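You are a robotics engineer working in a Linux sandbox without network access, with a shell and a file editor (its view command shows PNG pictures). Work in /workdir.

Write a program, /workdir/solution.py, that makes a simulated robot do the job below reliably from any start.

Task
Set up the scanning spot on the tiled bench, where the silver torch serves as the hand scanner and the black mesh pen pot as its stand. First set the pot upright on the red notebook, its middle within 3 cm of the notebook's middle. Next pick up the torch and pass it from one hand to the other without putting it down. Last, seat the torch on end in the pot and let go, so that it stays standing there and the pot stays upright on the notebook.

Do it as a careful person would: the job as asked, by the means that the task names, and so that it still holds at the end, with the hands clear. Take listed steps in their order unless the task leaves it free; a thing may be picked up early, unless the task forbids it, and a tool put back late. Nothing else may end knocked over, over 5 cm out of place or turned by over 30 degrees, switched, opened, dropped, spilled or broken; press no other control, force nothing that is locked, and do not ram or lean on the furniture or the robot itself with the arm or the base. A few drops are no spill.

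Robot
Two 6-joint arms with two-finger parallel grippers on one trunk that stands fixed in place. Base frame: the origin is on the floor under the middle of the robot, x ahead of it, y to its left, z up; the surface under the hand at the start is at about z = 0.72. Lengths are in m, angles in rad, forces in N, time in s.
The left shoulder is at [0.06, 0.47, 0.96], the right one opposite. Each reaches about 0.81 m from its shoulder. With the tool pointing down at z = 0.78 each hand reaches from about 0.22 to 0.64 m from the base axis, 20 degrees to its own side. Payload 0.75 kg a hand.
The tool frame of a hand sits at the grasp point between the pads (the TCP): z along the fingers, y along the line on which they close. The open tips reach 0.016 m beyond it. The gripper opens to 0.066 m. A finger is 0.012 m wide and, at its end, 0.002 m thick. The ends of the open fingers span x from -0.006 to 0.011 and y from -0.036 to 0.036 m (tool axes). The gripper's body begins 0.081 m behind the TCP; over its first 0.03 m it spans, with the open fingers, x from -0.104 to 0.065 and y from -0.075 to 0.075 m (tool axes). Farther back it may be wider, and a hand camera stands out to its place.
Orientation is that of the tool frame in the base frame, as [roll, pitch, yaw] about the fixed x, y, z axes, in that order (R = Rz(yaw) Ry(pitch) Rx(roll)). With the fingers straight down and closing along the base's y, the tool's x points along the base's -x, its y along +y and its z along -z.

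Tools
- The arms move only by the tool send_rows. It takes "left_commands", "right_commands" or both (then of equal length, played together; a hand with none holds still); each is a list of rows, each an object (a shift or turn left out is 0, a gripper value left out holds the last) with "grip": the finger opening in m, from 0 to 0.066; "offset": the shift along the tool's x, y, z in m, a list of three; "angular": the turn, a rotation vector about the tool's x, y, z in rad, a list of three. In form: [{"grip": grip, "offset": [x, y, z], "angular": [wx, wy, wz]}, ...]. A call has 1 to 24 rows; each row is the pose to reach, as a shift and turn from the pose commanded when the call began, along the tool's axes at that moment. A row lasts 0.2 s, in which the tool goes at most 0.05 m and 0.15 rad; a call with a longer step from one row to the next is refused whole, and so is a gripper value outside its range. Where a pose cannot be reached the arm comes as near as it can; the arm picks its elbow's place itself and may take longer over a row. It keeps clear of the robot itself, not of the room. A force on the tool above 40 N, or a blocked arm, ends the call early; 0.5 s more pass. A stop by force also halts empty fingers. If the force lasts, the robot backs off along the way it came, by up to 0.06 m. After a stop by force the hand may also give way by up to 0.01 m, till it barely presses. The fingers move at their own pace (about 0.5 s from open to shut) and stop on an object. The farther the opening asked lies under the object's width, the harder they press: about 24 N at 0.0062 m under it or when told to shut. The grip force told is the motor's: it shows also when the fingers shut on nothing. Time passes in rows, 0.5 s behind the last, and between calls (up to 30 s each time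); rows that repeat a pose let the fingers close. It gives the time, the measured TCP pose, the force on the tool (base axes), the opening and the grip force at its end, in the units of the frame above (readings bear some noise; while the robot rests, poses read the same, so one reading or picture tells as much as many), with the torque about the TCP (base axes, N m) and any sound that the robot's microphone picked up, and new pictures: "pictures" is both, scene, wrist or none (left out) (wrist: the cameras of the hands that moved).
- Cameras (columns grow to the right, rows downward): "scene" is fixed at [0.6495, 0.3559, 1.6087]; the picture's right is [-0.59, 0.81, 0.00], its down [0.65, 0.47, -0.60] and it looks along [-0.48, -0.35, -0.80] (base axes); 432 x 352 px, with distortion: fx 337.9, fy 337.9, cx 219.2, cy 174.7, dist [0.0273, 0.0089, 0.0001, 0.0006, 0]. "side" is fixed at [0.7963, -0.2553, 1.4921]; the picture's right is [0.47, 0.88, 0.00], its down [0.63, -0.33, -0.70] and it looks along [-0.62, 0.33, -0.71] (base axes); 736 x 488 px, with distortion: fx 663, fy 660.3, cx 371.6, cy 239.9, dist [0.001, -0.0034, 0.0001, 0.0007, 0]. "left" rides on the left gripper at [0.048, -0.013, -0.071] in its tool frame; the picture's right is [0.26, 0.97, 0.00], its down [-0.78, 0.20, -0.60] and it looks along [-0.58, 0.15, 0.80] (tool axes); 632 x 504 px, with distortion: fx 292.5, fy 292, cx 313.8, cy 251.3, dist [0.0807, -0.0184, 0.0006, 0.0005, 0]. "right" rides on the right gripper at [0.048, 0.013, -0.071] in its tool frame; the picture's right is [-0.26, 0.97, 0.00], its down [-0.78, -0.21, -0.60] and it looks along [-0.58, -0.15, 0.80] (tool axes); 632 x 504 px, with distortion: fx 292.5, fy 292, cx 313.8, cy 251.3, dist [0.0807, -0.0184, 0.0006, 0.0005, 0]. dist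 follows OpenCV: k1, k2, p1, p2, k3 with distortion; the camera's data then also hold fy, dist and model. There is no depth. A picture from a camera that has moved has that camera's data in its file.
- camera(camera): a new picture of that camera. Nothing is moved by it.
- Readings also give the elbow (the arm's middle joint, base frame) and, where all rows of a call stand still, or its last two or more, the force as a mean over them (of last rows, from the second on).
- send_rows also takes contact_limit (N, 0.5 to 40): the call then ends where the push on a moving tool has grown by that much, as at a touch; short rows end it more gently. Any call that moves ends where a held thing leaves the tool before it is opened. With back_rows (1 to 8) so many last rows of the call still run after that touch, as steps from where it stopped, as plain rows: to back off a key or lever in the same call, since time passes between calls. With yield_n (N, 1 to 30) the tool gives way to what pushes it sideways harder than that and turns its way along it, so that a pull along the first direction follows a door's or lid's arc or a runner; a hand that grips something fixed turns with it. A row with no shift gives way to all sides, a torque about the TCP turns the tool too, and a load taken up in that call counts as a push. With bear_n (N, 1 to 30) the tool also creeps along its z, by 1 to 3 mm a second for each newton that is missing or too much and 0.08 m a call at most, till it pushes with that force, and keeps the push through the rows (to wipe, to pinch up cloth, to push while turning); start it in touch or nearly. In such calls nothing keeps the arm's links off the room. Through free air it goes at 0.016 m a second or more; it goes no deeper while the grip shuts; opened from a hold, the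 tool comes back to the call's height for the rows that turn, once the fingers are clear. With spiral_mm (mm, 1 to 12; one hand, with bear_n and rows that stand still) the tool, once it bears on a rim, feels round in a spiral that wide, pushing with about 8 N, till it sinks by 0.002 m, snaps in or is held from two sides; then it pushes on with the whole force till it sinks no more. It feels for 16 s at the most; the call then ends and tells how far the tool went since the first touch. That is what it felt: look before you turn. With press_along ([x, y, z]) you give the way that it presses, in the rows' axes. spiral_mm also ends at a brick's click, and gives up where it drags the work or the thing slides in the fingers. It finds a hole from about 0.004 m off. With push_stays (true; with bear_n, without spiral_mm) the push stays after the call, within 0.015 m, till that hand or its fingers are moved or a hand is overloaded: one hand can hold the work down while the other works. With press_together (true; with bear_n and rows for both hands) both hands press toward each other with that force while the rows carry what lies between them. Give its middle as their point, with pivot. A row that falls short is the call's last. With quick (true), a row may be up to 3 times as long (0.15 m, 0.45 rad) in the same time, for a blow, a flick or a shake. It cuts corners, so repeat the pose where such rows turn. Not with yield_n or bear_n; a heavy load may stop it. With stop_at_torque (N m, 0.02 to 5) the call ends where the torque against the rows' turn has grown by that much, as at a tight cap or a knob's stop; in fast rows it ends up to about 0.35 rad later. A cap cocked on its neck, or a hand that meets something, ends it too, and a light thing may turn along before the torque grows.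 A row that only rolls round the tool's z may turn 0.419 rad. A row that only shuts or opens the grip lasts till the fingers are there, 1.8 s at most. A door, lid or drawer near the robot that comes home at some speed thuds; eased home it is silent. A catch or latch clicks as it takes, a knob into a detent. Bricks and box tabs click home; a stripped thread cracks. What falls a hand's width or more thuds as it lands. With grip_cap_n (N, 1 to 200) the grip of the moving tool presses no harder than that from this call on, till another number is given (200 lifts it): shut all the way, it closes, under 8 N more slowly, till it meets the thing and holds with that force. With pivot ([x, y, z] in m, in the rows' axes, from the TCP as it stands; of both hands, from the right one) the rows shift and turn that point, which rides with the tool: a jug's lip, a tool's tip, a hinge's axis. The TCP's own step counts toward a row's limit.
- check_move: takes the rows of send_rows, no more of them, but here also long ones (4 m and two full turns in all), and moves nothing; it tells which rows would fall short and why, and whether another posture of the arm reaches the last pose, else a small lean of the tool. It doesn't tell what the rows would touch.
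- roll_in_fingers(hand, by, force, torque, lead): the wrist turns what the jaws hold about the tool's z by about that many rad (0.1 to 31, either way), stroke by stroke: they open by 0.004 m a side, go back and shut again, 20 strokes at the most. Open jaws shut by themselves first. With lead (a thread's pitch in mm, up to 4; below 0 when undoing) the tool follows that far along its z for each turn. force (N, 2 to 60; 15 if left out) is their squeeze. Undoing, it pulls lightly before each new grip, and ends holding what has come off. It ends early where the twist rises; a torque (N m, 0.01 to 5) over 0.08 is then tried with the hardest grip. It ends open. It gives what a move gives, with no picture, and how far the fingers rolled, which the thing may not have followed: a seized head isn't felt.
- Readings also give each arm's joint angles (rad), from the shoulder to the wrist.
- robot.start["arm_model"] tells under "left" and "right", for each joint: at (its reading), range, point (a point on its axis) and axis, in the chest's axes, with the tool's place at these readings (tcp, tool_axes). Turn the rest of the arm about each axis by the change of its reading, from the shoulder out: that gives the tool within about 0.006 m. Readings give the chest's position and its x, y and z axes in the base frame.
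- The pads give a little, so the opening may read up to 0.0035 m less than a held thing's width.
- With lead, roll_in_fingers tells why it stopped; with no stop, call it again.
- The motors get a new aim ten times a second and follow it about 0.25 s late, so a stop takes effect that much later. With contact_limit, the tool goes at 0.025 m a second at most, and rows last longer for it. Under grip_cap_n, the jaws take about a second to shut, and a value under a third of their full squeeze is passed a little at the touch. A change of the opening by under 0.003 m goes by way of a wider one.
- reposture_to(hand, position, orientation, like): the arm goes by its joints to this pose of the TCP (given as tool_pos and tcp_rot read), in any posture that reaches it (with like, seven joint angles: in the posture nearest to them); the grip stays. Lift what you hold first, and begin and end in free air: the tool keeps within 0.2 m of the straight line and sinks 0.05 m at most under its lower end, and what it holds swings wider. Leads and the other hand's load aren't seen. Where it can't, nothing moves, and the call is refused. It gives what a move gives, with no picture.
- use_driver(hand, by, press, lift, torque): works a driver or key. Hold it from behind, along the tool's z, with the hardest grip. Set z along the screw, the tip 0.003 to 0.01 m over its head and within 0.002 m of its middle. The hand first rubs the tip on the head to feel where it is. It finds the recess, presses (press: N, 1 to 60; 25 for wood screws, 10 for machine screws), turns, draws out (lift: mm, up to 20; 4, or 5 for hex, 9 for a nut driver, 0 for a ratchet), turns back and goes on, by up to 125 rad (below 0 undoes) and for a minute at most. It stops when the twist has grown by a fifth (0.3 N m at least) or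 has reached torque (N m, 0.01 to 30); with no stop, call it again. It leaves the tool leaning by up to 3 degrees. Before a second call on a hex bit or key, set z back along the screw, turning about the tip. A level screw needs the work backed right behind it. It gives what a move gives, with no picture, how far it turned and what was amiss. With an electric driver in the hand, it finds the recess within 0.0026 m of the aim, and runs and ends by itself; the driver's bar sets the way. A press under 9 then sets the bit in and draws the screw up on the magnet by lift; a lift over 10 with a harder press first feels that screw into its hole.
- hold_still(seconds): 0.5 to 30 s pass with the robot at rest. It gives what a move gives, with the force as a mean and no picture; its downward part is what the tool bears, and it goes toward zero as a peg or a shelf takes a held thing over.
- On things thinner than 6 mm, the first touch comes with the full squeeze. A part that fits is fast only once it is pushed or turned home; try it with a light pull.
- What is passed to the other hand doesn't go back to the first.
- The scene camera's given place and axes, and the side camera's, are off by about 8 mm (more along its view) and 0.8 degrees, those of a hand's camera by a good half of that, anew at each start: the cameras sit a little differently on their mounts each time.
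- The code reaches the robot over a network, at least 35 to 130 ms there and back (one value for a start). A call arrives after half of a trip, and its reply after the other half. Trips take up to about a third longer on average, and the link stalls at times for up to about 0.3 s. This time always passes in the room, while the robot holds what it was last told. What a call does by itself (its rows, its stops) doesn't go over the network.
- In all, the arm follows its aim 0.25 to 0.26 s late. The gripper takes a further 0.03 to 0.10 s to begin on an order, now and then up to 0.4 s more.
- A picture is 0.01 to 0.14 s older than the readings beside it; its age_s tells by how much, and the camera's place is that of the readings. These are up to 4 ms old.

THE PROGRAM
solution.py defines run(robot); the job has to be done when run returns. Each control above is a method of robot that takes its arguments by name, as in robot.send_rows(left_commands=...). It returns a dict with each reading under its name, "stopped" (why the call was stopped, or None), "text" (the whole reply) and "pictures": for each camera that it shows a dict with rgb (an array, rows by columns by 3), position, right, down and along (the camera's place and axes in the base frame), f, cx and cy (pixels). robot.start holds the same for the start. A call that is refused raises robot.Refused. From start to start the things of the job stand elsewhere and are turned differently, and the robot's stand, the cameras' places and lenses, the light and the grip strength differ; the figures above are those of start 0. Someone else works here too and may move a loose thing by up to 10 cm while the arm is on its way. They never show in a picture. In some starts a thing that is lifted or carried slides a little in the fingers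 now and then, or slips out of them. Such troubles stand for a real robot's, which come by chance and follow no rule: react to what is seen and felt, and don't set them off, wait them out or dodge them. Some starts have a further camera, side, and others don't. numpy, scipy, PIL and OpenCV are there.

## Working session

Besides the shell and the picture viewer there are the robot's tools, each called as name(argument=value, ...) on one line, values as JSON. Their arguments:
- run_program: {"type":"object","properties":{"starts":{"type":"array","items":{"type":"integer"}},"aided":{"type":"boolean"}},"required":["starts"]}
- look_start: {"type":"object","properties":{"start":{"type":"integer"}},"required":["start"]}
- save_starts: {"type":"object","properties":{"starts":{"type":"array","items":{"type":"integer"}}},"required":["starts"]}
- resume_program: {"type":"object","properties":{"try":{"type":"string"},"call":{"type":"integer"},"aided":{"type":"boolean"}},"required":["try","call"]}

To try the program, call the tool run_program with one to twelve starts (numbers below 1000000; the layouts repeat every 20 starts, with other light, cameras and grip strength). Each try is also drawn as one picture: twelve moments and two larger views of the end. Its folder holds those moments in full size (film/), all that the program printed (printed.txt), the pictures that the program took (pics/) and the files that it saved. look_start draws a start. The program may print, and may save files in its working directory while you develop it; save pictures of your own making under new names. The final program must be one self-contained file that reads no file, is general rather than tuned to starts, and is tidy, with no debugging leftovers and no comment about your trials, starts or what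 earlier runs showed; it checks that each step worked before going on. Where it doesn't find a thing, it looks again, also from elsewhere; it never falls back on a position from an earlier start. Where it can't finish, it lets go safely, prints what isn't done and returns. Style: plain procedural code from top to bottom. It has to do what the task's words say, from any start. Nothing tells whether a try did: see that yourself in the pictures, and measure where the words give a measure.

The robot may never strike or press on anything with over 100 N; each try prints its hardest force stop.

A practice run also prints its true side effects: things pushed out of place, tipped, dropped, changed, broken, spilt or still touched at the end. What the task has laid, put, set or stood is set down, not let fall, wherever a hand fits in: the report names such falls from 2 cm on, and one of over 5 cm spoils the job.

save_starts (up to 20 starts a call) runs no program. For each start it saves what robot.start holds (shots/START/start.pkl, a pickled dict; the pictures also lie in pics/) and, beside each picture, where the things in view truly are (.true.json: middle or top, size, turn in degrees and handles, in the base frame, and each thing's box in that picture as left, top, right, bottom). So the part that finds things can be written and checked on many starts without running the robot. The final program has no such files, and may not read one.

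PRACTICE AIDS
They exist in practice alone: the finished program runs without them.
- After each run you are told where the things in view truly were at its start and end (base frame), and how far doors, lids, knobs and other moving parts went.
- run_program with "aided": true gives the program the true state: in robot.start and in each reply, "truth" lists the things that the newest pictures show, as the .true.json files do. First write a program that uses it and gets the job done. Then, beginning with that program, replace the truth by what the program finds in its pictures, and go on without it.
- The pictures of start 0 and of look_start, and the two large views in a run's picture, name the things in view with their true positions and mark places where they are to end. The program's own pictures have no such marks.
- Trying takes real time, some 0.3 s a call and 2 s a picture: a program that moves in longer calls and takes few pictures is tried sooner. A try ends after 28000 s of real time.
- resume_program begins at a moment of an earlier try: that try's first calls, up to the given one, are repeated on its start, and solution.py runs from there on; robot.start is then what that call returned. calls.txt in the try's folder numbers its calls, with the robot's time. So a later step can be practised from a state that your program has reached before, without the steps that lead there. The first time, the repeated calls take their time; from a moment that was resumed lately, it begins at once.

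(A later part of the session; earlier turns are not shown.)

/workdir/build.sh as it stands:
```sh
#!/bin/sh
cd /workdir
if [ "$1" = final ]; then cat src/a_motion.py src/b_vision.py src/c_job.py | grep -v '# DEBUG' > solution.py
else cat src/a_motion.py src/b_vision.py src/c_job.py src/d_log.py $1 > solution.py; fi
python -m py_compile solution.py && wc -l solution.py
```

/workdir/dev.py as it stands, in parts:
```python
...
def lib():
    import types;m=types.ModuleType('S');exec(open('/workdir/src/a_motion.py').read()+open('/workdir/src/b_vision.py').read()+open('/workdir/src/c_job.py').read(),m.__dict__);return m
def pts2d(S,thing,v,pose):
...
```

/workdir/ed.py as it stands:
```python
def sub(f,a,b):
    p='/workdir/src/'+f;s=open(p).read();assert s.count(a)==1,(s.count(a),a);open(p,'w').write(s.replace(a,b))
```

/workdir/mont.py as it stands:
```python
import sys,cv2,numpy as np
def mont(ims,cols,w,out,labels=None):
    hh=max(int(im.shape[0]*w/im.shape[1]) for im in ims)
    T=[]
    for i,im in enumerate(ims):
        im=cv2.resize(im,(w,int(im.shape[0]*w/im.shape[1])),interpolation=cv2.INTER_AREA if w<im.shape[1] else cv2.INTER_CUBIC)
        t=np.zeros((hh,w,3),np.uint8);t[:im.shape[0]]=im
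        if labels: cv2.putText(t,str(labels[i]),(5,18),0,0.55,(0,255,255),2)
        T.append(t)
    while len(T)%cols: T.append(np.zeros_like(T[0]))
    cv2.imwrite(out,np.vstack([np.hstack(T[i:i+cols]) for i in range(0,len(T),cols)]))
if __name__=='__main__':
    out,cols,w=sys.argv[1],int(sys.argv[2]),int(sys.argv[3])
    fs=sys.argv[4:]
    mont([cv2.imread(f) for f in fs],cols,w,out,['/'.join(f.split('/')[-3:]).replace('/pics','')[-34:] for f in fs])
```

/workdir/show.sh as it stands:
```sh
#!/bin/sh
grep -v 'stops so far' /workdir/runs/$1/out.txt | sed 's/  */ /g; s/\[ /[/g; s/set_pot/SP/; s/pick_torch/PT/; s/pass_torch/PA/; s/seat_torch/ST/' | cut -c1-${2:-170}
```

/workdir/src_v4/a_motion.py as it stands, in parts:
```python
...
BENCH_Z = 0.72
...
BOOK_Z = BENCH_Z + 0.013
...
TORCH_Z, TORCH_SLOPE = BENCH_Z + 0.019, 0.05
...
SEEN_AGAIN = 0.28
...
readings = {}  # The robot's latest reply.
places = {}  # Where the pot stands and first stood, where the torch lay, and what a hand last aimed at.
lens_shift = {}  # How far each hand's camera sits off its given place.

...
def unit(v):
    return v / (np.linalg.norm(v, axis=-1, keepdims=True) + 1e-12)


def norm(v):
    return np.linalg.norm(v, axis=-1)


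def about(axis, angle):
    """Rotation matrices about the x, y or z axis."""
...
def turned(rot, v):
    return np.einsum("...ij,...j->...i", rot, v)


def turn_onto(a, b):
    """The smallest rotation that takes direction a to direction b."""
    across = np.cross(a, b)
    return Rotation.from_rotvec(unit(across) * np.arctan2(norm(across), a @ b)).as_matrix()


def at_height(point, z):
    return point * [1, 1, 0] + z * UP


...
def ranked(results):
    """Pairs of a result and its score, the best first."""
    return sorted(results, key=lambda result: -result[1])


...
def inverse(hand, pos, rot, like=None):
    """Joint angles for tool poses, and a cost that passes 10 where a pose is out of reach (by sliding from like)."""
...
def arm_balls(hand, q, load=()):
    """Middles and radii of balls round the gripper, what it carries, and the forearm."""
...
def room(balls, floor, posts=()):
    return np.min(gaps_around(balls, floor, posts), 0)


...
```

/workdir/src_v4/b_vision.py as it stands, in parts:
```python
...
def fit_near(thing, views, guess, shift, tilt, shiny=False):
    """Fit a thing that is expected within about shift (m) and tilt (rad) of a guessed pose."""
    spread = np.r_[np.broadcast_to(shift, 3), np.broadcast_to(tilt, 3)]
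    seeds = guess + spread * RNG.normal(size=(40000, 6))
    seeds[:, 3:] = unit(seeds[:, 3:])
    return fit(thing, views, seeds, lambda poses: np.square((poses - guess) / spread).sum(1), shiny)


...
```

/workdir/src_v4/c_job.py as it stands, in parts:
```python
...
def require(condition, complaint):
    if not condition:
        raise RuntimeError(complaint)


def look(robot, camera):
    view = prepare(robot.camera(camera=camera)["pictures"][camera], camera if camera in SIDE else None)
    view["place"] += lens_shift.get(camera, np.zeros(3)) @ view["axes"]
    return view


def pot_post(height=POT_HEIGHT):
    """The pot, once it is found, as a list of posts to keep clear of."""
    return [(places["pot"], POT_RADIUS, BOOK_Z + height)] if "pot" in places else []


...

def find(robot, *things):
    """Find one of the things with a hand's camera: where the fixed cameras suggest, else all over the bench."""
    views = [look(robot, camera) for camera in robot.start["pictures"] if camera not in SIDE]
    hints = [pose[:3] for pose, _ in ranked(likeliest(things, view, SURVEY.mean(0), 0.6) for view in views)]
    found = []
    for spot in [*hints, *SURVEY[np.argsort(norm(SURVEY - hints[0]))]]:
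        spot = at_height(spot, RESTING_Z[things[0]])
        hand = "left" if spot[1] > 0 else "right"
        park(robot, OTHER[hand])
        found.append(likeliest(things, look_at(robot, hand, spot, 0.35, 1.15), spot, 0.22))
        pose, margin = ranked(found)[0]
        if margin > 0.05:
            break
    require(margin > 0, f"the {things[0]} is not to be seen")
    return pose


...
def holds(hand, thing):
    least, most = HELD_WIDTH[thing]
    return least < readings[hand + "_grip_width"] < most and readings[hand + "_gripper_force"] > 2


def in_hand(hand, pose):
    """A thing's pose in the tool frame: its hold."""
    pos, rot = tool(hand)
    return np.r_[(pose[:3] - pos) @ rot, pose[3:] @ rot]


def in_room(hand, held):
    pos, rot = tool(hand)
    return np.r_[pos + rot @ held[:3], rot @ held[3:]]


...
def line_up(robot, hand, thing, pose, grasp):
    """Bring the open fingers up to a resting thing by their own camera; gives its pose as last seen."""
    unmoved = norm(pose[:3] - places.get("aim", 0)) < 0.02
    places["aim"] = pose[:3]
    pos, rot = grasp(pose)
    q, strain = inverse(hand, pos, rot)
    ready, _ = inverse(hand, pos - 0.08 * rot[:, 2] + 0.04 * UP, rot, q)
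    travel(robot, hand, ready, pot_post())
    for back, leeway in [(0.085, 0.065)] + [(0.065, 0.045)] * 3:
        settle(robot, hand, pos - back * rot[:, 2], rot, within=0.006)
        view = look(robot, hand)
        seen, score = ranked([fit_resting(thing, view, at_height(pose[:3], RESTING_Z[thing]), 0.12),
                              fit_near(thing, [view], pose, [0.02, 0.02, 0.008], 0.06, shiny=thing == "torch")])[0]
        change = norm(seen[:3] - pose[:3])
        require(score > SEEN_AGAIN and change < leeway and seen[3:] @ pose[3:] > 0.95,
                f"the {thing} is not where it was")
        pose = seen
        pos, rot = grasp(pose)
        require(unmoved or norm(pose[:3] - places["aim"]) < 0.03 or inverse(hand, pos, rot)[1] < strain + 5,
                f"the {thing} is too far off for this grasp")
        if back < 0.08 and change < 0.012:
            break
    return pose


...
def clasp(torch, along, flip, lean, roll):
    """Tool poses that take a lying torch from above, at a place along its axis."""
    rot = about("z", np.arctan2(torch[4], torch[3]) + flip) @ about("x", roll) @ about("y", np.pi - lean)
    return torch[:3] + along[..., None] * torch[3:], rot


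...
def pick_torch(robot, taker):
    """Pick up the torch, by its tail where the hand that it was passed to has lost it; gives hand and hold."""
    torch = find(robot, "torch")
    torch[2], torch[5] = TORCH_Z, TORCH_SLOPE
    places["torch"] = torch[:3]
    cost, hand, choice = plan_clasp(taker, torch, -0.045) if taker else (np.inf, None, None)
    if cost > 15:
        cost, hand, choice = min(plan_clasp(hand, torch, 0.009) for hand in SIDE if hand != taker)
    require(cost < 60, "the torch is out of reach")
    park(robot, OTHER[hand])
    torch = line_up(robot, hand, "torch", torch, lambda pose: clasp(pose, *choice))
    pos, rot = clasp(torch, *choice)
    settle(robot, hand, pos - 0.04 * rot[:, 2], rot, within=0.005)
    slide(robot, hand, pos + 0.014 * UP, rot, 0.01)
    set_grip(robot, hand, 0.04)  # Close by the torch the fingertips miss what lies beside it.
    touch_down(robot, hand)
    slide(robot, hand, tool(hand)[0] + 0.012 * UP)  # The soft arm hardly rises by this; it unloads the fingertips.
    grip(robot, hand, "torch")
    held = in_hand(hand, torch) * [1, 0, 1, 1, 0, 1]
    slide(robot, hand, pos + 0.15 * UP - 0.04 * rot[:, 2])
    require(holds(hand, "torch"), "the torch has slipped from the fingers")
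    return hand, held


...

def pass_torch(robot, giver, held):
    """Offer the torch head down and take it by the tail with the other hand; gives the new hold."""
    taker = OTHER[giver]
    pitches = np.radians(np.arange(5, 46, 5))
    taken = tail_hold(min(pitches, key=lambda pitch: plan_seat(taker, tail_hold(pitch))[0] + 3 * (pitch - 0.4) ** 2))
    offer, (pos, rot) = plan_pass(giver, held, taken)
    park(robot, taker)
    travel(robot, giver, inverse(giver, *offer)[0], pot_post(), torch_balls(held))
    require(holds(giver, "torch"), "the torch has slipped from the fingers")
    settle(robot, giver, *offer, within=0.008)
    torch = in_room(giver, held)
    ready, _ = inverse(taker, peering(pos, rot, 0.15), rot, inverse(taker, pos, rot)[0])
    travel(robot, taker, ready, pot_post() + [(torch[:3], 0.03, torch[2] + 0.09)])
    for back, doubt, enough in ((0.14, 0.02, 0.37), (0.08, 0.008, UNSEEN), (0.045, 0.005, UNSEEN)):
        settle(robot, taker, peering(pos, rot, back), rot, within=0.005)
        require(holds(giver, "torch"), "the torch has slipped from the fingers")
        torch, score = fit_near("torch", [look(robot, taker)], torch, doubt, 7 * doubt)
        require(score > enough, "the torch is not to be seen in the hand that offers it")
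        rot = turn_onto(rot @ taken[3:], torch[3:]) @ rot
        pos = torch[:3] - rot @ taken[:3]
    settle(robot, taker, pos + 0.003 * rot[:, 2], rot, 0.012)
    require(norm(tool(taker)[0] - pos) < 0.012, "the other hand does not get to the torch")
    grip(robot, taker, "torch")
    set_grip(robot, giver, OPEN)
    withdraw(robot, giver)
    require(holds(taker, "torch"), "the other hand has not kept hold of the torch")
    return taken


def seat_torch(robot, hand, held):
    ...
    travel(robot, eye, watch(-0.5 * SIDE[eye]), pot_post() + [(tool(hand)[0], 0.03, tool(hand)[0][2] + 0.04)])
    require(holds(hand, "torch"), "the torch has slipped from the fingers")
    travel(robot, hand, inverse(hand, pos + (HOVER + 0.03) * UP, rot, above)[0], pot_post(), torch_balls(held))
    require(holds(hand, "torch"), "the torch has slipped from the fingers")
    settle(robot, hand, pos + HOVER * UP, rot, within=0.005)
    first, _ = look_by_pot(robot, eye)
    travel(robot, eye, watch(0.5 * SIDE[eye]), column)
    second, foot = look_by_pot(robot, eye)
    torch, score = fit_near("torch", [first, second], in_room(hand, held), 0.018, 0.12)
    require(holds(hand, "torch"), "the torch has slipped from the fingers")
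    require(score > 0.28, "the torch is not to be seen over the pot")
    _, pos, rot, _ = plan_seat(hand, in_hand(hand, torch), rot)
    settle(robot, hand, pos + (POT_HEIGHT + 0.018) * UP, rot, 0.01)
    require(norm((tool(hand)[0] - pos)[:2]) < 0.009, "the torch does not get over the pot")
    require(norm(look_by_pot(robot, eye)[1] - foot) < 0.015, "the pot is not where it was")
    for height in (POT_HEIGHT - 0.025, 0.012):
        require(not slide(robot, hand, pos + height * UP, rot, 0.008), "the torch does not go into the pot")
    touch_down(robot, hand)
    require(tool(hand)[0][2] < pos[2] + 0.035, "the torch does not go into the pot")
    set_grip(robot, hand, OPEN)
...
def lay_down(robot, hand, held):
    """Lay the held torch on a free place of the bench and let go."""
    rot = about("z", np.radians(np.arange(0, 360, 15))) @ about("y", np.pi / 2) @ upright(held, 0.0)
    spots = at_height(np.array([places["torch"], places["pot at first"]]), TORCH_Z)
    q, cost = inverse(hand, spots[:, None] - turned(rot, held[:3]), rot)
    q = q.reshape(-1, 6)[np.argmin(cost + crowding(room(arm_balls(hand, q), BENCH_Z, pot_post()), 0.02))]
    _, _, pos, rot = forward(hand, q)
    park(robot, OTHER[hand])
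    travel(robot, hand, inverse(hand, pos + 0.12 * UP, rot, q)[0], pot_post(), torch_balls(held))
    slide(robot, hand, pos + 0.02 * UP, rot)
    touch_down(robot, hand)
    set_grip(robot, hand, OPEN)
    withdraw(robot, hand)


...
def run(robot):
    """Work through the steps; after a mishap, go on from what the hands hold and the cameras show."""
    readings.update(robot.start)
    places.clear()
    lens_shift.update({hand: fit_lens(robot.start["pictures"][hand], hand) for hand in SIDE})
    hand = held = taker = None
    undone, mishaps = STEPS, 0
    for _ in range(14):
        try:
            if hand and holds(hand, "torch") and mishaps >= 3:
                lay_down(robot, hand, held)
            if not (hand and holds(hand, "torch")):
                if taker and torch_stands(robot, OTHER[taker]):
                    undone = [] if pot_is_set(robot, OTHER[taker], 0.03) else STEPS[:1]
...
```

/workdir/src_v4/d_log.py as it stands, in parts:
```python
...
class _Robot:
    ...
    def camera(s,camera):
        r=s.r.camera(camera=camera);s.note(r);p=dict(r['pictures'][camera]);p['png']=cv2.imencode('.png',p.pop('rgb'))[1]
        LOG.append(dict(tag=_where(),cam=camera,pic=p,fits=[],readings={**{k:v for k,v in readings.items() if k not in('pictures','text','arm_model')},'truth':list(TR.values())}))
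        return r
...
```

```bash
cd /workdir && python - <<'E'
from ed import sub
sub('a_motion.py','''places = {}  # Where the pot stands and first stood, where the torch lay, and what a hand last aimed at.
''','''places = {}  # Where the pot stands and first stood, how the torch lay, and what a hand last aimed at.
misses = []  # Poses in which a close look did not find a thing again.
''')
sub('c_job.py','''def find(robot, *things):
''','''def weighed(found):
    """The best of the finds: each counts for more where other views agree, and for less where a close look failed."""
    def alike(pose, others):
        return sum(norm((pose - other) * ([1] * 3 + [0.08] * 3)) < 0.035 for other in others)

    fair = [pose for pose, margin in found if margin > -0.06]
    return ranked((pose, (margin + 0.025 * (alike(pose, fair) - 1)) * 0.3 ** alike(pose, misses))
                  for pose, margin in found)[0]


def find(robot, *things):
''')
sub('c_job.py','''        pose, margin = ranked(found)[0]
''','''        pose, margin = weighed(found)
''')
sub('c_job.py','''        require(score > SEEN_AGAIN and change < leeway and seen[3:] @ pose[3:] > 0.95,
                f"the {thing} is not where it was")
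''','''        if score < SEEN_AGAIN or change > leeway or seen[3:] @ pose[3:] < 0.95:
            misses.append(pose)
            raise RuntimeError(f"the {thing} is not where it was")
''')
sub('c_job.py','''    places["torch"] = torch[:3]
''','''    places["torch"] = torch
''')
sub('c_job.py','''def pass_torch(robot, giver, held):
''','''def see_torch(views, hand, held, guess, doubt, enough):
    """The pose of the held torch; where it takes a wider search, the hold is put right for a swing between the pads."""
    torch, score = fit_near("torch", views, guess, doubt, 7 * doubt)
    if score < enough:
        torch, score = fit_near("torch", views, guess, 0.025, 0.35)
        axis = unit(in_hand(hand, torch)[3:] * [1, 0, 1])
        require(score > 0.4 and abs(axis[2]) < 0.8, f"the torch is not to be seen in the {hand} hand")
        held[:] = turned(turn_onto(held[3:], axis), held.reshape(2, 3)).ravel()
        require(torch[3:] @ guess[3:] > 0.97, "the torch has swung in the fingers")
    return torch


def pass_torch(robot, giver, held):
''')
sub('c_job.py','''        torch, score = fit_near("torch", [look(robot, taker)], torch, doubt, 7 * doubt)
        require(score > enough, "the torch is not to be seen in the hand that offers it")
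''','''        torch = see_torch([look(robot, taker)], giver, held, torch, doubt, enough)
''')
sub('c_job.py','''    torch, score = fit_near("torch", [first, second], in_room(hand, held), 0.018, 0.12)
    require(holds(hand, "torch"), "the torch has slipped from the fingers")
    require(score > 0.28, "the torch is not to be seen over the pot")
''','''    require(holds(hand, "torch"), "the torch has slipped from the fingers")
    torch = see_torch([first, second], hand, held, in_room(hand, held), 0.018, 0.28)
''')
sub('c_job.py','''    """Lay the held torch on a free place of the bench and let go."""
''','''    """Lay the held torch on a free place of the bench, at best in line with how it lay, and let go."""
''')
sub('c_job.py','''    spots = at_height(np.array([places["torch"], places["pot at first"]]), TORCH_Z)
    q, cost = inverse(hand, spots[:, None] - turned(rot, held[:3]), rot)
''','''    spots = at_height(np.array([places["torch"][:3], places["pot at first"]]), TORCH_Z)
    q, cost = inverse(hand, spots[:, None] - turned(rot, held[:3]), rot)
    cost = cost + 5 * norm(np.cross(turned(rot, held[3:]), places["torch"][3:]))
''')
sub('c_job.py','''    places.clear()
''','''    places.clear()
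    misses.clear()
''')
E
cat x_fail.py; cat x_drop.py; sed -n 70,125p runs/045_start156/calls.txt | awk '{printf "%s:%s:%s ",$1,$2,substr($4,1,3)}'; echo; echo; awk '{printf "%s:%s:%s ",$1,$2,substr($4,1,3)}' runs/044_start145/calls.txt; ls runs/044_start145/pics | grep png | tr '\n' ' '
```

```text
_require=require;_N={'the torch is not to be seen in the hand that offers it':3,'the torch is not to be seen over the pot':3}
def require(c,m):
    if _N.get(m,0)>0: _N[m]-=1;c=False
    _require(c,m)
_done=[];_travel=travel;_settle=settle;_withdraw=withdraw
def _drop(robot,h,why):
    _done.append(1);print('DROP',why,np.round(tool(h)[0],3))
    send(robot,h,[{'grip':readings[h+'_grip_width']+0.008}]*4);set_grip(robot,h,0);set_grip(robot,h,0)
def _mode(robot): return MODES[int(abs(robot.start['left_tool_pos'][0])*1e4+.5)%len(MODES)]
def withdraw(robot,h):
    _withdraw(robot,h)
    if not _done and _mode(robot)=='A' and inspect.stack(0)[1].function=='pass_torch': _drop(robot,OTHER[h],'A')
def travel(robot,h,*a,**k):
    _travel(robot,h,*a,**k)
    f=inspect.stack(0)[1].function
    if not _done and holds(h,'torch') and {'B':'seat_torch','D':'pass_torch'}.get(_mode(robot))==f: _drop(robot,h,_mode(robot))
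def settle(robot,h,pos,*a,**k):
    if not _done and _mode(robot)=='C' and holds(h,'pot') and norm((pos-tool(h)[0])[:2])>.1:
        _settle(robot,h,(pos+tool(h)[0])/2,*a,**k);_drop(robot,h,'C')
    _settle(robot,h,pos,*a,**k)
MODES='AAB'
70:121.2:sen 71:121.4:cam 72:123.8:sen 73:125.2:sen 74:126.6:sen 75:128.8:sen 76:131.0:sen 77:132.0:sen 78:133.5:sen 79:136.3:sen 80:139.6:rep 81:141.1:rep 82:142.6:rep 83:147.0:rep 84:148.0:sen 85:149.0:sen 86:149.1:cam 87:151.4:sen 88:153.6:sen 89:155.0:sen 90:160.5:rep 91:161.9:rep 92:166.4:rep 93:167.4:sen 94:168.4:sen 95:168.5:cam 96:170.9:sen 97:173.2:sen 98:174.6:sen 99:180.0:rep 100:181.6:rep 101:186.1:rep 102:187.1:sen 103:188.2:sen 104:188.3:cam 105:190.6:sen 106:192.8:sen 107:194.2:sen 108:198.6:rep 109:200.9:rep 110:202.6:rep 111:204.4:sen 112:206.7:sen 113:208.1:sen 114:209.9:sen 115:210.0:cam 116:210.1:cam 117:213.3:rep 118:214.4:rep 119:214.5:cam 120:214.9:cam 121:215.0:cam 122:225.9:rep 123:226.0:cam 124:229.2:rep 125:229.3:cam 

1:1.0:cam 2:1.1:cam 3:4.8:rep 4:6.6:rep 5:6.7:cam 6:7.1:cam 7:7.2:cam 8:11.8:rep 9:13.5:rep 10:13.6:cam 11:16.0:rep 12:17.2:sen 13:18.2:sen 14:18.4:cam 15:21.7:sen 16:22.7:sen 17:22.8:cam 18:25.6:sen 19:25.6:cam 20:28.5:sen 21:29.5:sen 22:31.3:sen 23:32.3:sen 24:33.9:sen 25:35.8:sen 26:37.0:sen 27:40.0:sen 28:41.0:sen 29:42.6:sen 30:44.8:sen 31:47.0:sen 32:48.8:rep 33:48.9:cam 34:51.8:sen 35:53.2:sen 36:54.5:sen 37:55.6:sen 38:57.3:sen 39:59.5:sen 40:61.7:sen 41:63.1:rep 42:63.2:cam 43:66.1:sen 44:68.1:sen 45:69.5:sen 46:70.9:rep 47:72.7:rep 48:74.1:rep 49:75.4:rep 50:75.5:cam 51:76.9:cam 52:77.0:cam 53:86.0:rep 54:86.1:cam 55:89.4:rep 56:90.6:sen 57:90.7:cam 58:93.6:sen 59:94.6:sen 60:94.7:cam 61:97.7:sen 62:99.3:sen 63:101.1:sen 64:103.3:sen 65:105.5:sen 66:106.5:sen 67:108.0:sen 68:110.8:sen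 69:113.5:rep 70:114.9:rep 71:116.3:rep 72:117.7:rep 73:118.7:sen 74:123.3:rep 75:124.3:sen 76:125.3:sen 77:125.4:cam 78:127.9:sen 79:128.0:cam 80:130.1:sen 81:130.2:cam 82:132.4:sen 83:133.6:sen 84:135.0:sen 85:136.4:sen 86:138.0:sen 87:139.8:rep 88:143.2:rep 89:146.0:rep 90:147.1:sen 91:147.2:cam 92:150.0:rep 93:151.6:rep 94:151.7:cam 95:155.3:sen 96:156.3:sen 97:156.4:cam 98:159.3:sen 99:161.7:sen 100:163.9:sen 101:165.3:sen 102:166.9:sen 103:169.4:rep 104:171.5:rep 105:173.2:rep 106:173.3:cam 107:176.7:rep 108:176.8:cam 109:179.7:rep 000_left.png 000_right.png 000_scene.png 000_side.png 001_scene.png 002_side.png 006_left.png 007_scene.png 008_side.png 012_right.png 016_right.png 020_right.png 022_right.png 040_left.png 051_left.png 061_left.png 062_scene.png 063_side.png 066_left.png 069_left.png 073_left.png 097_right.png 099_right.png 101_right.png 113_left.png 117_left.png 121_left.png 132_left.png 134_left.png 
```

```bash
cd /workdir && cat > x_resume.py <<'E'
_run2=run
def run(robot):
    print('AT', [l[:300] for l in robot.start['text'].split('\n') if 'stop' in l], robot.start.get('stopped'))
    pics={}
    for c in('scene','side','left','right'):
        try: pics.update(robot.camera(camera=c)['pictures'])
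        except Exception as e: pass
    robot.start.update(robot.hold_still(seconds=0.5));robot.start['pictures']=pics
    _run2(robot)
E
./build.sh x_resume.py
```

```text
1140 solution.py
```

resume_program(try="045_start156", call=118, aided=true)

```text
start 156: the program ran to its end; ended at 348 s after 78 calls; force stops 0; side effects: none; picture: runs/047_start156/film.png
truly, at the start (base frame, m): pen pot middle [0.351, -0.195, 0.769], turned 52.0 degrees; notebook middle [0.375, 0.107, 0.726], turned 87.0 degrees; torch middle [0.488, 0.318, 0.742], turned -90.0 degrees; low wooden cupboard middle [1.097, -0.912, 0.95], turned -90.0 degrees; marker pen middle [0.38, 0.419, 0.729], turned 0.0 degrees
truly, at the end (base frame, m): pen pot middle [0.367, 0.112, 0.782], turned 84.0 degrees; notebook middle [0.375, 0.107, 0.726], turned 86.0 degrees; torch middle [0.367, 0.116, 0.819], turned -125.0 degrees; low wooden cupboard middle [1.097, -0.912, 0.95], turned -90.0 degrees; first lid wing of the open box middle [0.423, 0.594, 0.819], turned to 6.0 degrees (shut 90.0, open 0.0); marker pen middle [0.38, 0.419, 0.729], turned 0.0 degrees; tuck flap of the open box middle [0.433, 0.68, 0.884], turned to 4.0 degrees (shut 90.0, open 0.0); lid of the open box middle [0.425, 0.68, 0.823], turned to -8.0 degrees (shut 90.0, open -10.0); first side wall of the open box middle [0.365, 0.608, 0.748], turned to 90.0 degrees (shut 90.0, open 0.0)
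truly, parts that move: first lid wing of the open box turns from 90 (shut) to 0 (open) degrees: 6 at the start, 6 to 6 on the way, 6 at the end; tuck flap of the open box turns from 90 (shut) to 0 (open) degrees: 4 at the start, 4 to 4 on the way, 4 at the end; lid of the open box turns from 90 (shut) to -10 (open) degrees: -8 at the start, -8 to -8 on the way, -8 at the end; first side wall of the open box turns from 90 (shut) to 0 (open) degrees: 90 at the start, 90 to 90 on the way, 90 at the end; rim fold of the open box turns from 90 (shut) to 0 (open) degrees: 90 at the start, 90 to 90 on the way, 90 at the end; back wall of the open box turns from 90 (shut) to 0 (open) degrees: 90 at the start, 90 to 90 on the way, 90 at the end; locking flap of the open box turns from 90 (shut) to 0 (open) degrees: 90 at the start, 90 to 90 on the way, 90 at the end; front wall of the open box turns from 90 (shut) to 0 (open) degrees: 90 at the start, 90 to 90 on the way, 90 at the end
AT [] None
Done.
```

```bash
cd /workdir && R=$(ls runs | tail -1); echo $R; ./show.sh $R | grep "FIT.*torch\|Try" | head -40; cat > solution.py <<'E'
def run(robot):
    print('AT', [l[:300] for l in robot.start['text'].split('\n') if 'stop' in l], robot.start.get('stopped'), robot.start.get('right_tool_pos'), robot.start.get('left_tool_pos'))
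E
```

```text
047_start156
 FIT #8 side PT>find torch 0.38 [507 335 734] [-0.95 0.31 -0.02] err [-6 -10 -7]
 FIT #8 side PT>find torch 0.44 [518 354 740] [-0.97 0.24 0.06] err [5 9 -1]
 FIT #9 left PT>find>look_at torch 0.27 [524 347 741] [-0.98 0.2 0.07] err [11 2 0]
 FIT #10 left PT>find>look_at torch 0.28 [524 347 740] [-0.98 0.2 0.04] err [11 2 -1]
 FIT #11 left PT>find>look_at torch 0.26 [527 346 737] [-0.98 0.17 0.1 ] err [14 1 -4]
 FIT #12 left PT>find>look_at torch 0.33 [534 356 741] [-0.98 0.19 0. ] err [21 11 0]
 FIT #13 left PT>line_up torch 0.35 [519 341 738] [-0.97 0.21 0.11] err [6 -4 -3]
 FIT #13 left PT>line_up torch 0.37 [517 342 739] [-0.97 0.21 0.09] err [4 -3 -2]
 FIT #14 left PT>line_up torch 0.36 [517 341 735] [-0.98 0.19 0.05] err [4 -4 -6]
 FIT #14 left PT>line_up torch 0.36 [517 341 736] [-0.98 0.2 0.07] err [4 -4 -5]
 FIT #15 right PA torch 0.51 [412 91 978] [0.03 0.06 -1. ] err [17 -10 3]
 FIT #16 right PA torch 0.38 [406 92 977] [0.05 0.09 -0.99] err [12 -9 2]
 FIT #17 right PA torch 0.39 [402 93 976] [0.04 0.1 -0.99] err [8 -8 1]
 FIT #19 left ST>look_by_pot torch 0.48 [377 105 958] [0.07 0. -1. ] err [9 -7 4]
 FIT #21 left torch_stands>look_at pot 0.48 [367 102 788] [-0.03 0.03 1. ] err [0 -10 6]
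 FIT #21 left torch_stands>look_at torch 0.50 [363 105 824] [0.06 -0.05 -1. ] err [-4 -11 5]
```

resume_program(try="044_start145", call=49, aided=true)

```text
start 145: the program ran to its end; ended at 75 s after 0 calls; force stops 1, the hardest at 40 N; side effects: none; picture: runs/048_start145/film.png
truly, at the start (base frame, m): pen pot middle [0.333, -0.203, 0.769], turned -131.0 degrees; notebook middle [0.428, 0.008, 0.726], turned 99.0 degrees; torch middle [0.629, 0.206, 0.742], turned 176.0 degrees; low wooden cupboard middle [0.237, -1.173, 0.95], turned -135.0 degrees; striped cushion middle [0.582, -0.309, 0.75]
truly, at the end (base frame, m): pen pot middle [0.43, 0.015, 0.782], turned -127.0 degrees; notebook middle [0.428, 0.008, 0.726], turned 99.0 degrees; torch middle [0.629, 0.206, 0.742], turned 176.0 degrees; low wooden cupboard middle [0.237, -1.173, 0.95], turned -135.0 degrees; striped cushion middle [0.582, -0.309, 0.75]
AT ['stops so far: 1, the hardest at 40 N'] None [0.4064, -0.3428, 1.0936] [0.3391, 0.1509, 0.9873]
```

```bash
cd /workdir && cat > solution.py <<'E'
def run(robot):
    print('AT', robot.start['text'][:1300])
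    robot.camera(camera='scene'); robot.camera(camera='side')
E
```

```text
(no output)
```

resume_program(try="044_start145", call=47, aided=true)

```text
start 145: the program ran to its end; ended at 73 s after 2 calls; force stops 1, the hardest at 40 N; side effects: none; picture: runs/049_start145/film.png
truly, at the start (base frame, m): pen pot middle [0.333, -0.203, 0.769], turned -131.0 degrees; notebook middle [0.428, 0.008, 0.726], turned 99.0 degrees; torch middle [0.629, 0.206, 0.742], turned 176.0 degrees; low wooden cupboard middle [0.237, -1.173, 0.95], turned -135.0 degrees; striped cushion middle [0.582, -0.309, 0.75]
truly, at the end (base frame, m): pen pot middle [0.43, 0.015, 0.782], turned -127.0 degrees; notebook middle [0.428, 0.008, 0.726], turned 99.0 degrees; torch middle [0.629, 0.206, 0.742], turned 176.0 degrees; low wooden cupboard middle [0.237, -1.173, 0.95], turned -135.0 degrees; striped cushion middle [0.582, -0.309, 0.75]
AT time: 72.7
left_tool_pos: [0.3387, 0.1507, 0.987]
left_tcp_rot: [3.136, 0.34, 2.257]
left_contact_force: [-2.0, 3.5, -2.7]
left_moment: [-0.24, -0.12, 0.0]
left_grip_width: 0.0661
left_gripper_force: 0.0
left_joint angles: [0.85, 0.031, 0.0, 1.819, 0.009, 0.953, -0.038]
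left_elbow: [0.1048, 0.4205, 1.2566]
right_tool_pos: [0.4596, -0.196, 1.0034]
right_tcp_rot: [-3.086, 0.015, 3.087]
right_contact_force: [21.2, 15.1, 6.8]
right_moment: [-0.25, 0.24, 0.01]
right_grip_width: 0.0658
right_gripper_force: 0.0
right_joint angles: [0.623, 0.471, 0.0, 1.093, -0.052, 1.602, 0.675]
right_elbow: [0.2152, -0.3602, 1.2006]
chest position: [-0.0, -0.0001, 0.96]
chest axes: [[1.0, -0.0001, 0.0], [0.0001, 1.0, 0.0], [0.0, 0.0, 1.0]]
stops so far: 1, the hardest at 40 N
```

resume_program(try="044_start145", call=46, aided=true)

```text
start 145: the program ran to its end; ended at 71 s after 2 calls; force stops 1, the hardest at 40 N; side effects: none; picture: runs/050_start145/film.png
truly, at the start (base frame, m): pen pot middle [0.333, -0.203, 0.769], turned -131.0 degrees; notebook middle [0.428, 0.008, 0.726], turned 99.0 degrees; torch middle [0.629, 0.206, 0.742], turned 176.0 degrees; low wooden cupboard middle [0.237, -1.173, 0.95], turned -135.0 degrees; striped cushion middle [0.582, -0.309, 0.75]
truly, at the end (base frame, m): pen pot middle [0.43, 0.015, 0.782], turned -127.0 degrees; notebook middle [0.428, 0.008, 0.726], turned 99.0 degrees; torch middle [0.629, 0.206, 0.742], turned 176.0 degrees; low wooden cupboard middle [0.237, -1.173, 0.95], turned -135.0 degrees; striped cushion middle [0.582, -0.309, 0.75]; marker pen middle [0.694, 0.298, 0.729], turned -45.0 degrees
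AT time: 70.9
left_tool_pos: [0.3386, 0.1509, 0.9867]
left_tcp_rot: [3.136, 0.339, 2.257]
left_contact_force: [-3.2, 4.5, -3.8]
left_moment: [-0.31, -0.17, 0.0]
left_grip_width: 0.0661
left_gripper_force: 0.0
left_joint angles: [0.85, 0.031, 0.0, 1.819, 0.009, 0.953, -0.04]
left_elbow: [0.1038, 0.4205, 1.2566]
right_tool_pos: [0.4367, -0.0214, 0.907]
right_tcp_rot: [-3.124, 0.064, -2.932]
right_contact_force: [-21.6, -27.2, -4.3]
right_moment: [-0.14, 0.01, -0.01]
right_grip_width: 0.0658
right_gripper_force: 0.0
right_joint angles: [0.89, 0.948, 0.0, 0.557, -0.052, 1.597, 0.677]
right_elbow: [0.2362, -0.2542, 1.0876]
chest position: [-0.0, -0.0001, 0.96]
chest axes: [[1.0, 0.0, 0.0], [0.0, 1.0, 0.0], [0.0, 0.0, 1.0]]
stops so far: 1, the hardest at 40 N
stopped (right hand): the force on the tool passed its limit at 40 N (the readings are from after the stop); the commanded pose is now the measured one
```

```bash
cd /workdir && cp solution_v4.py solution.py; ls runs/050_start145/pics | grep png; python mont.py v/m.png 2 640 $(ls runs/050_start145/pics/*scene.png | tail -1) $(ls runs/050_start145/pics/*side.png | tail -1)
```

```text
059_scene.png
060_side.png
```

View /workdir/v/m.png

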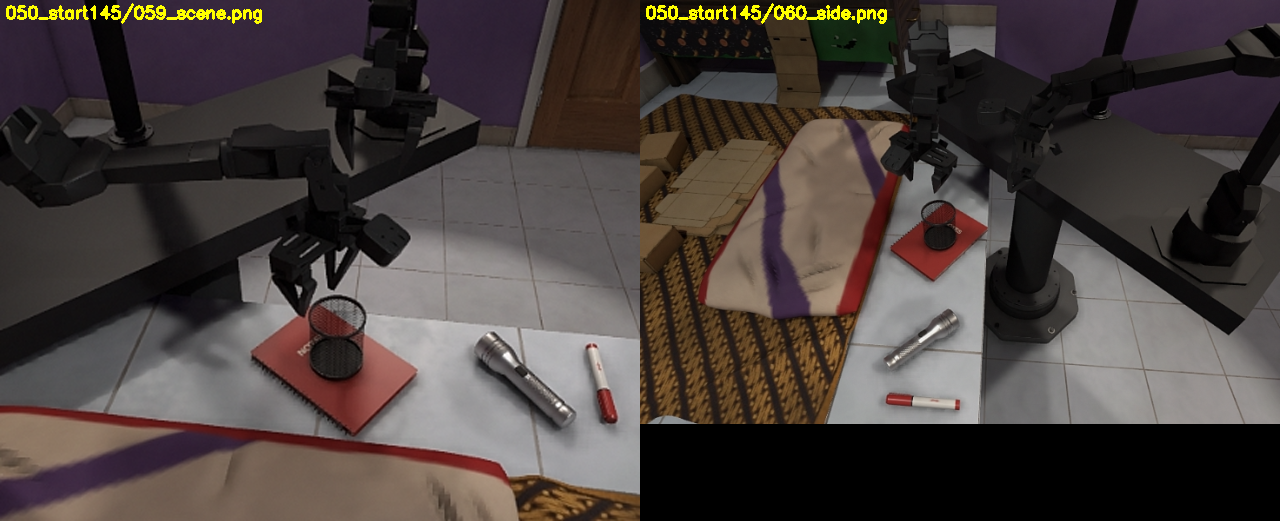

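```bash
cd /workdir && cat > x_res156.py <<'E'
_run2=run
def run(robot):
    robot.start['pictures']={c:robot.camera(camera=c)['pictures'][c] for c in('scene','side','left','right')}
    global fit_lens,set_pot,pick_torch
    fit_lens=lambda p,h:np.array({'left':[.001,.003,0],'right':[-.005,-.003,.006]}[h])
    sp,pt=set_pot,pick_torch
    def set_pot(robot):
        places.update({'pot':np.array([.37,.11,BOOK_Z]),'pot at first':np.array([.36,-.2,BOOK_Z]),'torch':np.array([.49,.32,TORCH_Z,0,-1,.05])})
    def pick_torch(robot,taker):
        global set_pot,pick_torch
        set_pot,pick_torch=sp,pt
        return 'left',np.array([-.009,0,0,1,0,-.06])
    _run2(robot)
E
./build.sh x_res156.py
cat > x_swing.py <<'E'
_plan_clasp=plan_clasp;_pick=pick_torch;_pass=pass_torch;_S={}
def plan_clasp(hand,torch,along):
    c,h,ch=_plan_clasp(hand,torch,along)
    if 'done' not in _S:
        opts=[]
        for d in(-.6,-.5,.5,.6):
            k=ch+[0,0,d,0];q,s=inverse(hand,*clasp(torch,*k))
            if abs(k[2])<.75 and s<9 and room(arm_balls(hand,q),BENCH_Z,pot_post())>.012: opts.append(d)
        _S[hand]=opts[int(abs(torch[0])*1e5)%len(opts)] if opts else 0.
        ch=ch+[0,0,_S[hand],0]
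    return c,h,ch
def pick_torch(robot,taker):
    h,held=_pick(robot,taker)
    if 'done' not in _S:
        _S['done']=1;fake=turned(about('y',-_S[h]),held.reshape(2,3)).ravel();print('SWING',_S[h],held[3:].round(2),fake[3:].round(2));held=fake
    return h,held
def pass_torch(robot,g,held):
    print('HELD',held[3:].round(2))
    return _pass(robot,g,held)
E
```

```text
1144 solution.py
```

resume_program(try="045_start156", call=82, aided=true)

```text
start 156: the program ran to its end; ended at 232 s after 53 calls; force stops 0; side effects: none; picture: runs/051_start156/film.png
truly, at the start (base frame, m): pen pot middle [0.351, -0.195, 0.769], turned 52.0 degrees; notebook middle [0.375, 0.107, 0.726], turned 87.0 degrees; torch middle [0.488, 0.318, 0.742], turned -90.0 degrees; low wooden cupboard middle [1.097, -0.912, 0.95], turned -90.0 degrees; marker pen middle [0.38, 0.419, 0.729], turned 0.0 degrees
truly, at the end (base frame, m): pen pot middle [0.366, 0.112, 0.782], turned 84.0 degrees; notebook middle [0.375, 0.107, 0.726], turned 86.0 degrees; torch middle [0.364, 0.117, 0.819], turned -87.0 degrees; low wooden cupboard middle [1.097, -0.912, 0.95], turned -90.0 degrees; first lid wing of the open box middle [0.423, 0.594, 0.819], turned to 6.0 degrees (shut 90.0, open 0.0); marker pen middle [0.38, 0.419, 0.729], turned 0.0 degrees; tuck flap of the open box middle [0.433, 0.68, 0.884], turned to 4.0 degrees (shut 90.0, open 0.0); lid of the open box middle [0.425, 0.68, 0.823], turned to -8.0 degrees (shut 90.0, open -10.0); first side wall of the open box middle [0.365, 0.608, 0.748], turned to 90.0 degrees (shut 90.0, open 0.0)
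truly, parts that move: first lid wing of the open box turns from 90 (shut) to 0 (open) degrees: 6 at the start, 6 to 6 on the way, 6 at the end; tuck flap of the open box turns from 90 (shut) to 0 (open) degrees: 4 at the start, 4 to 4 on the way, 4 at the end; lid of the open box turns from 90 (shut) to -10 (open) degrees: -8 at the start, -8 to -8 on the way, -8 at the end; first side wall of the open box turns from 90 (shut) to 0 (open) degrees: 90 at the start, 90 to 90 on the way, 90 at the end; rim fold of the open box turns from 90 (shut) to 0 (open) degrees: 90 at the start, 90 to 90 on the way, 90 at the end; back wall of the open box turns from 90 (shut) to 0 (open) degrees: 90 at the start, 90 to 90 on the way, 90 at the end; locking flap of the open box turns from 90 (shut) to 0 (open) degrees: 90 at the start, 90 to 90 on the way, 90 at the end; front wall of the open box turns from 90 (shut) to 0 (open) degrees: 90 at the start, 90 to 90 on the way, 90 at the end
Trying again: the torch has swung in the fingers.
Done.
```

```bash
cd /workdir && R=$(ls runs | tail -1); echo $R; ./show.sh $R | head -36; ./build.sh x_swing.py
```

```text
051_start156
 145.5 PA>travel repo l [352 -51 934] g28.6 F[-8 13 3] p[366 112 782]t0 t[362 -45 931]t109 
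 146.6 PA>settle rows l [355 -54 940] g28.6 F[-7 10 0] p[366 112 782]t0 t[365 -49 937]t110 
 151.2 PA>travel repo r [329 -213 924] g66.1 F[3 3 5] p[366 112 782]t0 t[365 -49 938]t110 
 152.2 PA>settle rows r [326 -205 924] g66.1 F[-3 -3 -8] p[366 112 782]t0 t[366 -49 938]t110 
 153.2 PA>settle rows r [331 -203 931] g66.1 F[-4 -2 -11] p[366 112 782]t0 t[366 -49 938]t110 
 FIT #0 right PA torch 0.26 [353 -32 940] [-0.15 0.18 -0.97] err [-13 17 2]
 FIT #0 right PA torch 0.46 [389 -54 943] [0.16 -0.24 -0.96] err [23 -5 5]
Trying again: the torch has swung in the fingers.
 156.4 withdraw rows r [322 -275 948] g66.1 F[10 2 -10] p[366 112 782]t0 t[366 -49 938]t110 
 158.7 settle rows l [356 -54 981] g28.6 F[-1 1 -13] p[366 112 782]t0 t[365 -49 977]t108 
 160.1 settle rows l [357 -53 1005] g28.6 F[0 -1 -12] p[366 112 782]t0 t[367 -48 1001]t110 
 165.5 PA>park>travel repo r [405 -343 1088] g66.1 F[1 0 -8] p[366 112 782]t0 t[367 -48 1005]t111 
 167.5 PA>travel repo l [323 -68 900] g28.6 F[-8 14 2] p[366 112 782]t0 t[334 -61 898]t94 
 168.5 PA>settle rows l [326 -71 904] g28.6 F[-7 8 1] p[366 112 782]t0 t[338 -64 902]t94 
 172.9 PA>travel repo r [320 -234 909] g66.1 F[4 2 5] p[366 112 782]t0 t[338 -65 903]t94 
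 173.9 PA>settle rows r [316 -224 909] g66.1 F[8 0 -10] p[366 112 782]t0 t[338 -65 903]t94 
 175.1 PA>settle rows r [316 -224 915] g66.1 F[2 -1 -11] p[366 112 782]t0 t[339 -65 904]t94 
 FIT #1 right PA torch 0.48 [360 -72 906] [0.08 -0.04 -1. ] err [21 -7 2]
 177.9 PA>settle rows r [351 -155 939] g66.1 F[-2 -3 -8] p[366 112 782]t0 t[339 -65 904]t94 
 FIT #2 right PA torch 0.41 [355 -74 909] [0.08 -0.08 -0.99] err [16 -9 5]
 180.1 PA>settle rows r [349 -115 963] g66.1 F[1 -2 -9] p[366 112 782]t0 t[339 -65 904]t94 
 FIT #3 right PA torch 0.40 [353 -73 908] [0.09 -0.05 -0.99] err [14 -8 4]
 182.6 PA>settle rows r [349 -67 974] g66.1 F[-8 -8 4] p[366 112 782]t0 t[339 -65 904]t94 
 183.8 PA>settle rows r [349 -66 959] g66.1 F[-8 -5 5] p[366 112 782]t0 t[339 -65 904]t94 
 185.4 PA>grip rows r [348 -65 959] g25.0 F[-4 -4 4] p[366 112 782]t0 t[341 -65 904]t94 
 186.8 PA rows l [330 -72 907] g65.4 F[2 -1 1] p[366 112 782]t0 t[341 -65 903]t94 
 188.4 PA>withdraw rows l [303 -9 934] g65.4 F[6 -13 -7] p[366 112 782]t0 t[341 -65 903]t94 
 PLAN seat 0.14 [1.04 0.53 1.57 -0.41 -0.38 0.36] held [0.051 0. 0.009 0.985 0. 0.174]
 191.3 ST>travel repo l [362 219 950] g65.4 F[1 -2 -9] p[366 112 782]t0 t[341 -65 903]t94 
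 193.1 ST>travel repo r [430 -21 1034] g25.0 F[-4 -6 -6] p[366 112 782]t0 t[428 -15 980]t89 
 194.2 ST>travel repo r [369 107 1020] g25.0 F[-8 -16 -1] p[366 112 782]t0 t[360 111 966]t91 
 195.4 ST>settle rows r [371 112 1007] g25.0 F[-2 -4 3] p[366 112 782]t0 t[361 118 953]t89 
 FIT #4 left ST>look_by_pot pot 0.55 [373 115 781] [-0.02 0.01 1. ] err [7 3 -1]
 198.6 ST>travel repo l [218 287 1024] g65.4 F[7 -5 6] p[366 112 782]t0 t[361 118 953]t89 
 200.3 ST>travel repo l [265 169 954] g65.4 F[-4 12 0] p[366 112 782]t0 t[361 118 952]t89 
 FIT #5 left ST>look_by_pot pot 0.49 [361 99 787] [-0.03 0.05 1. ] err [-5 -13 5]
1150 solution.py
```

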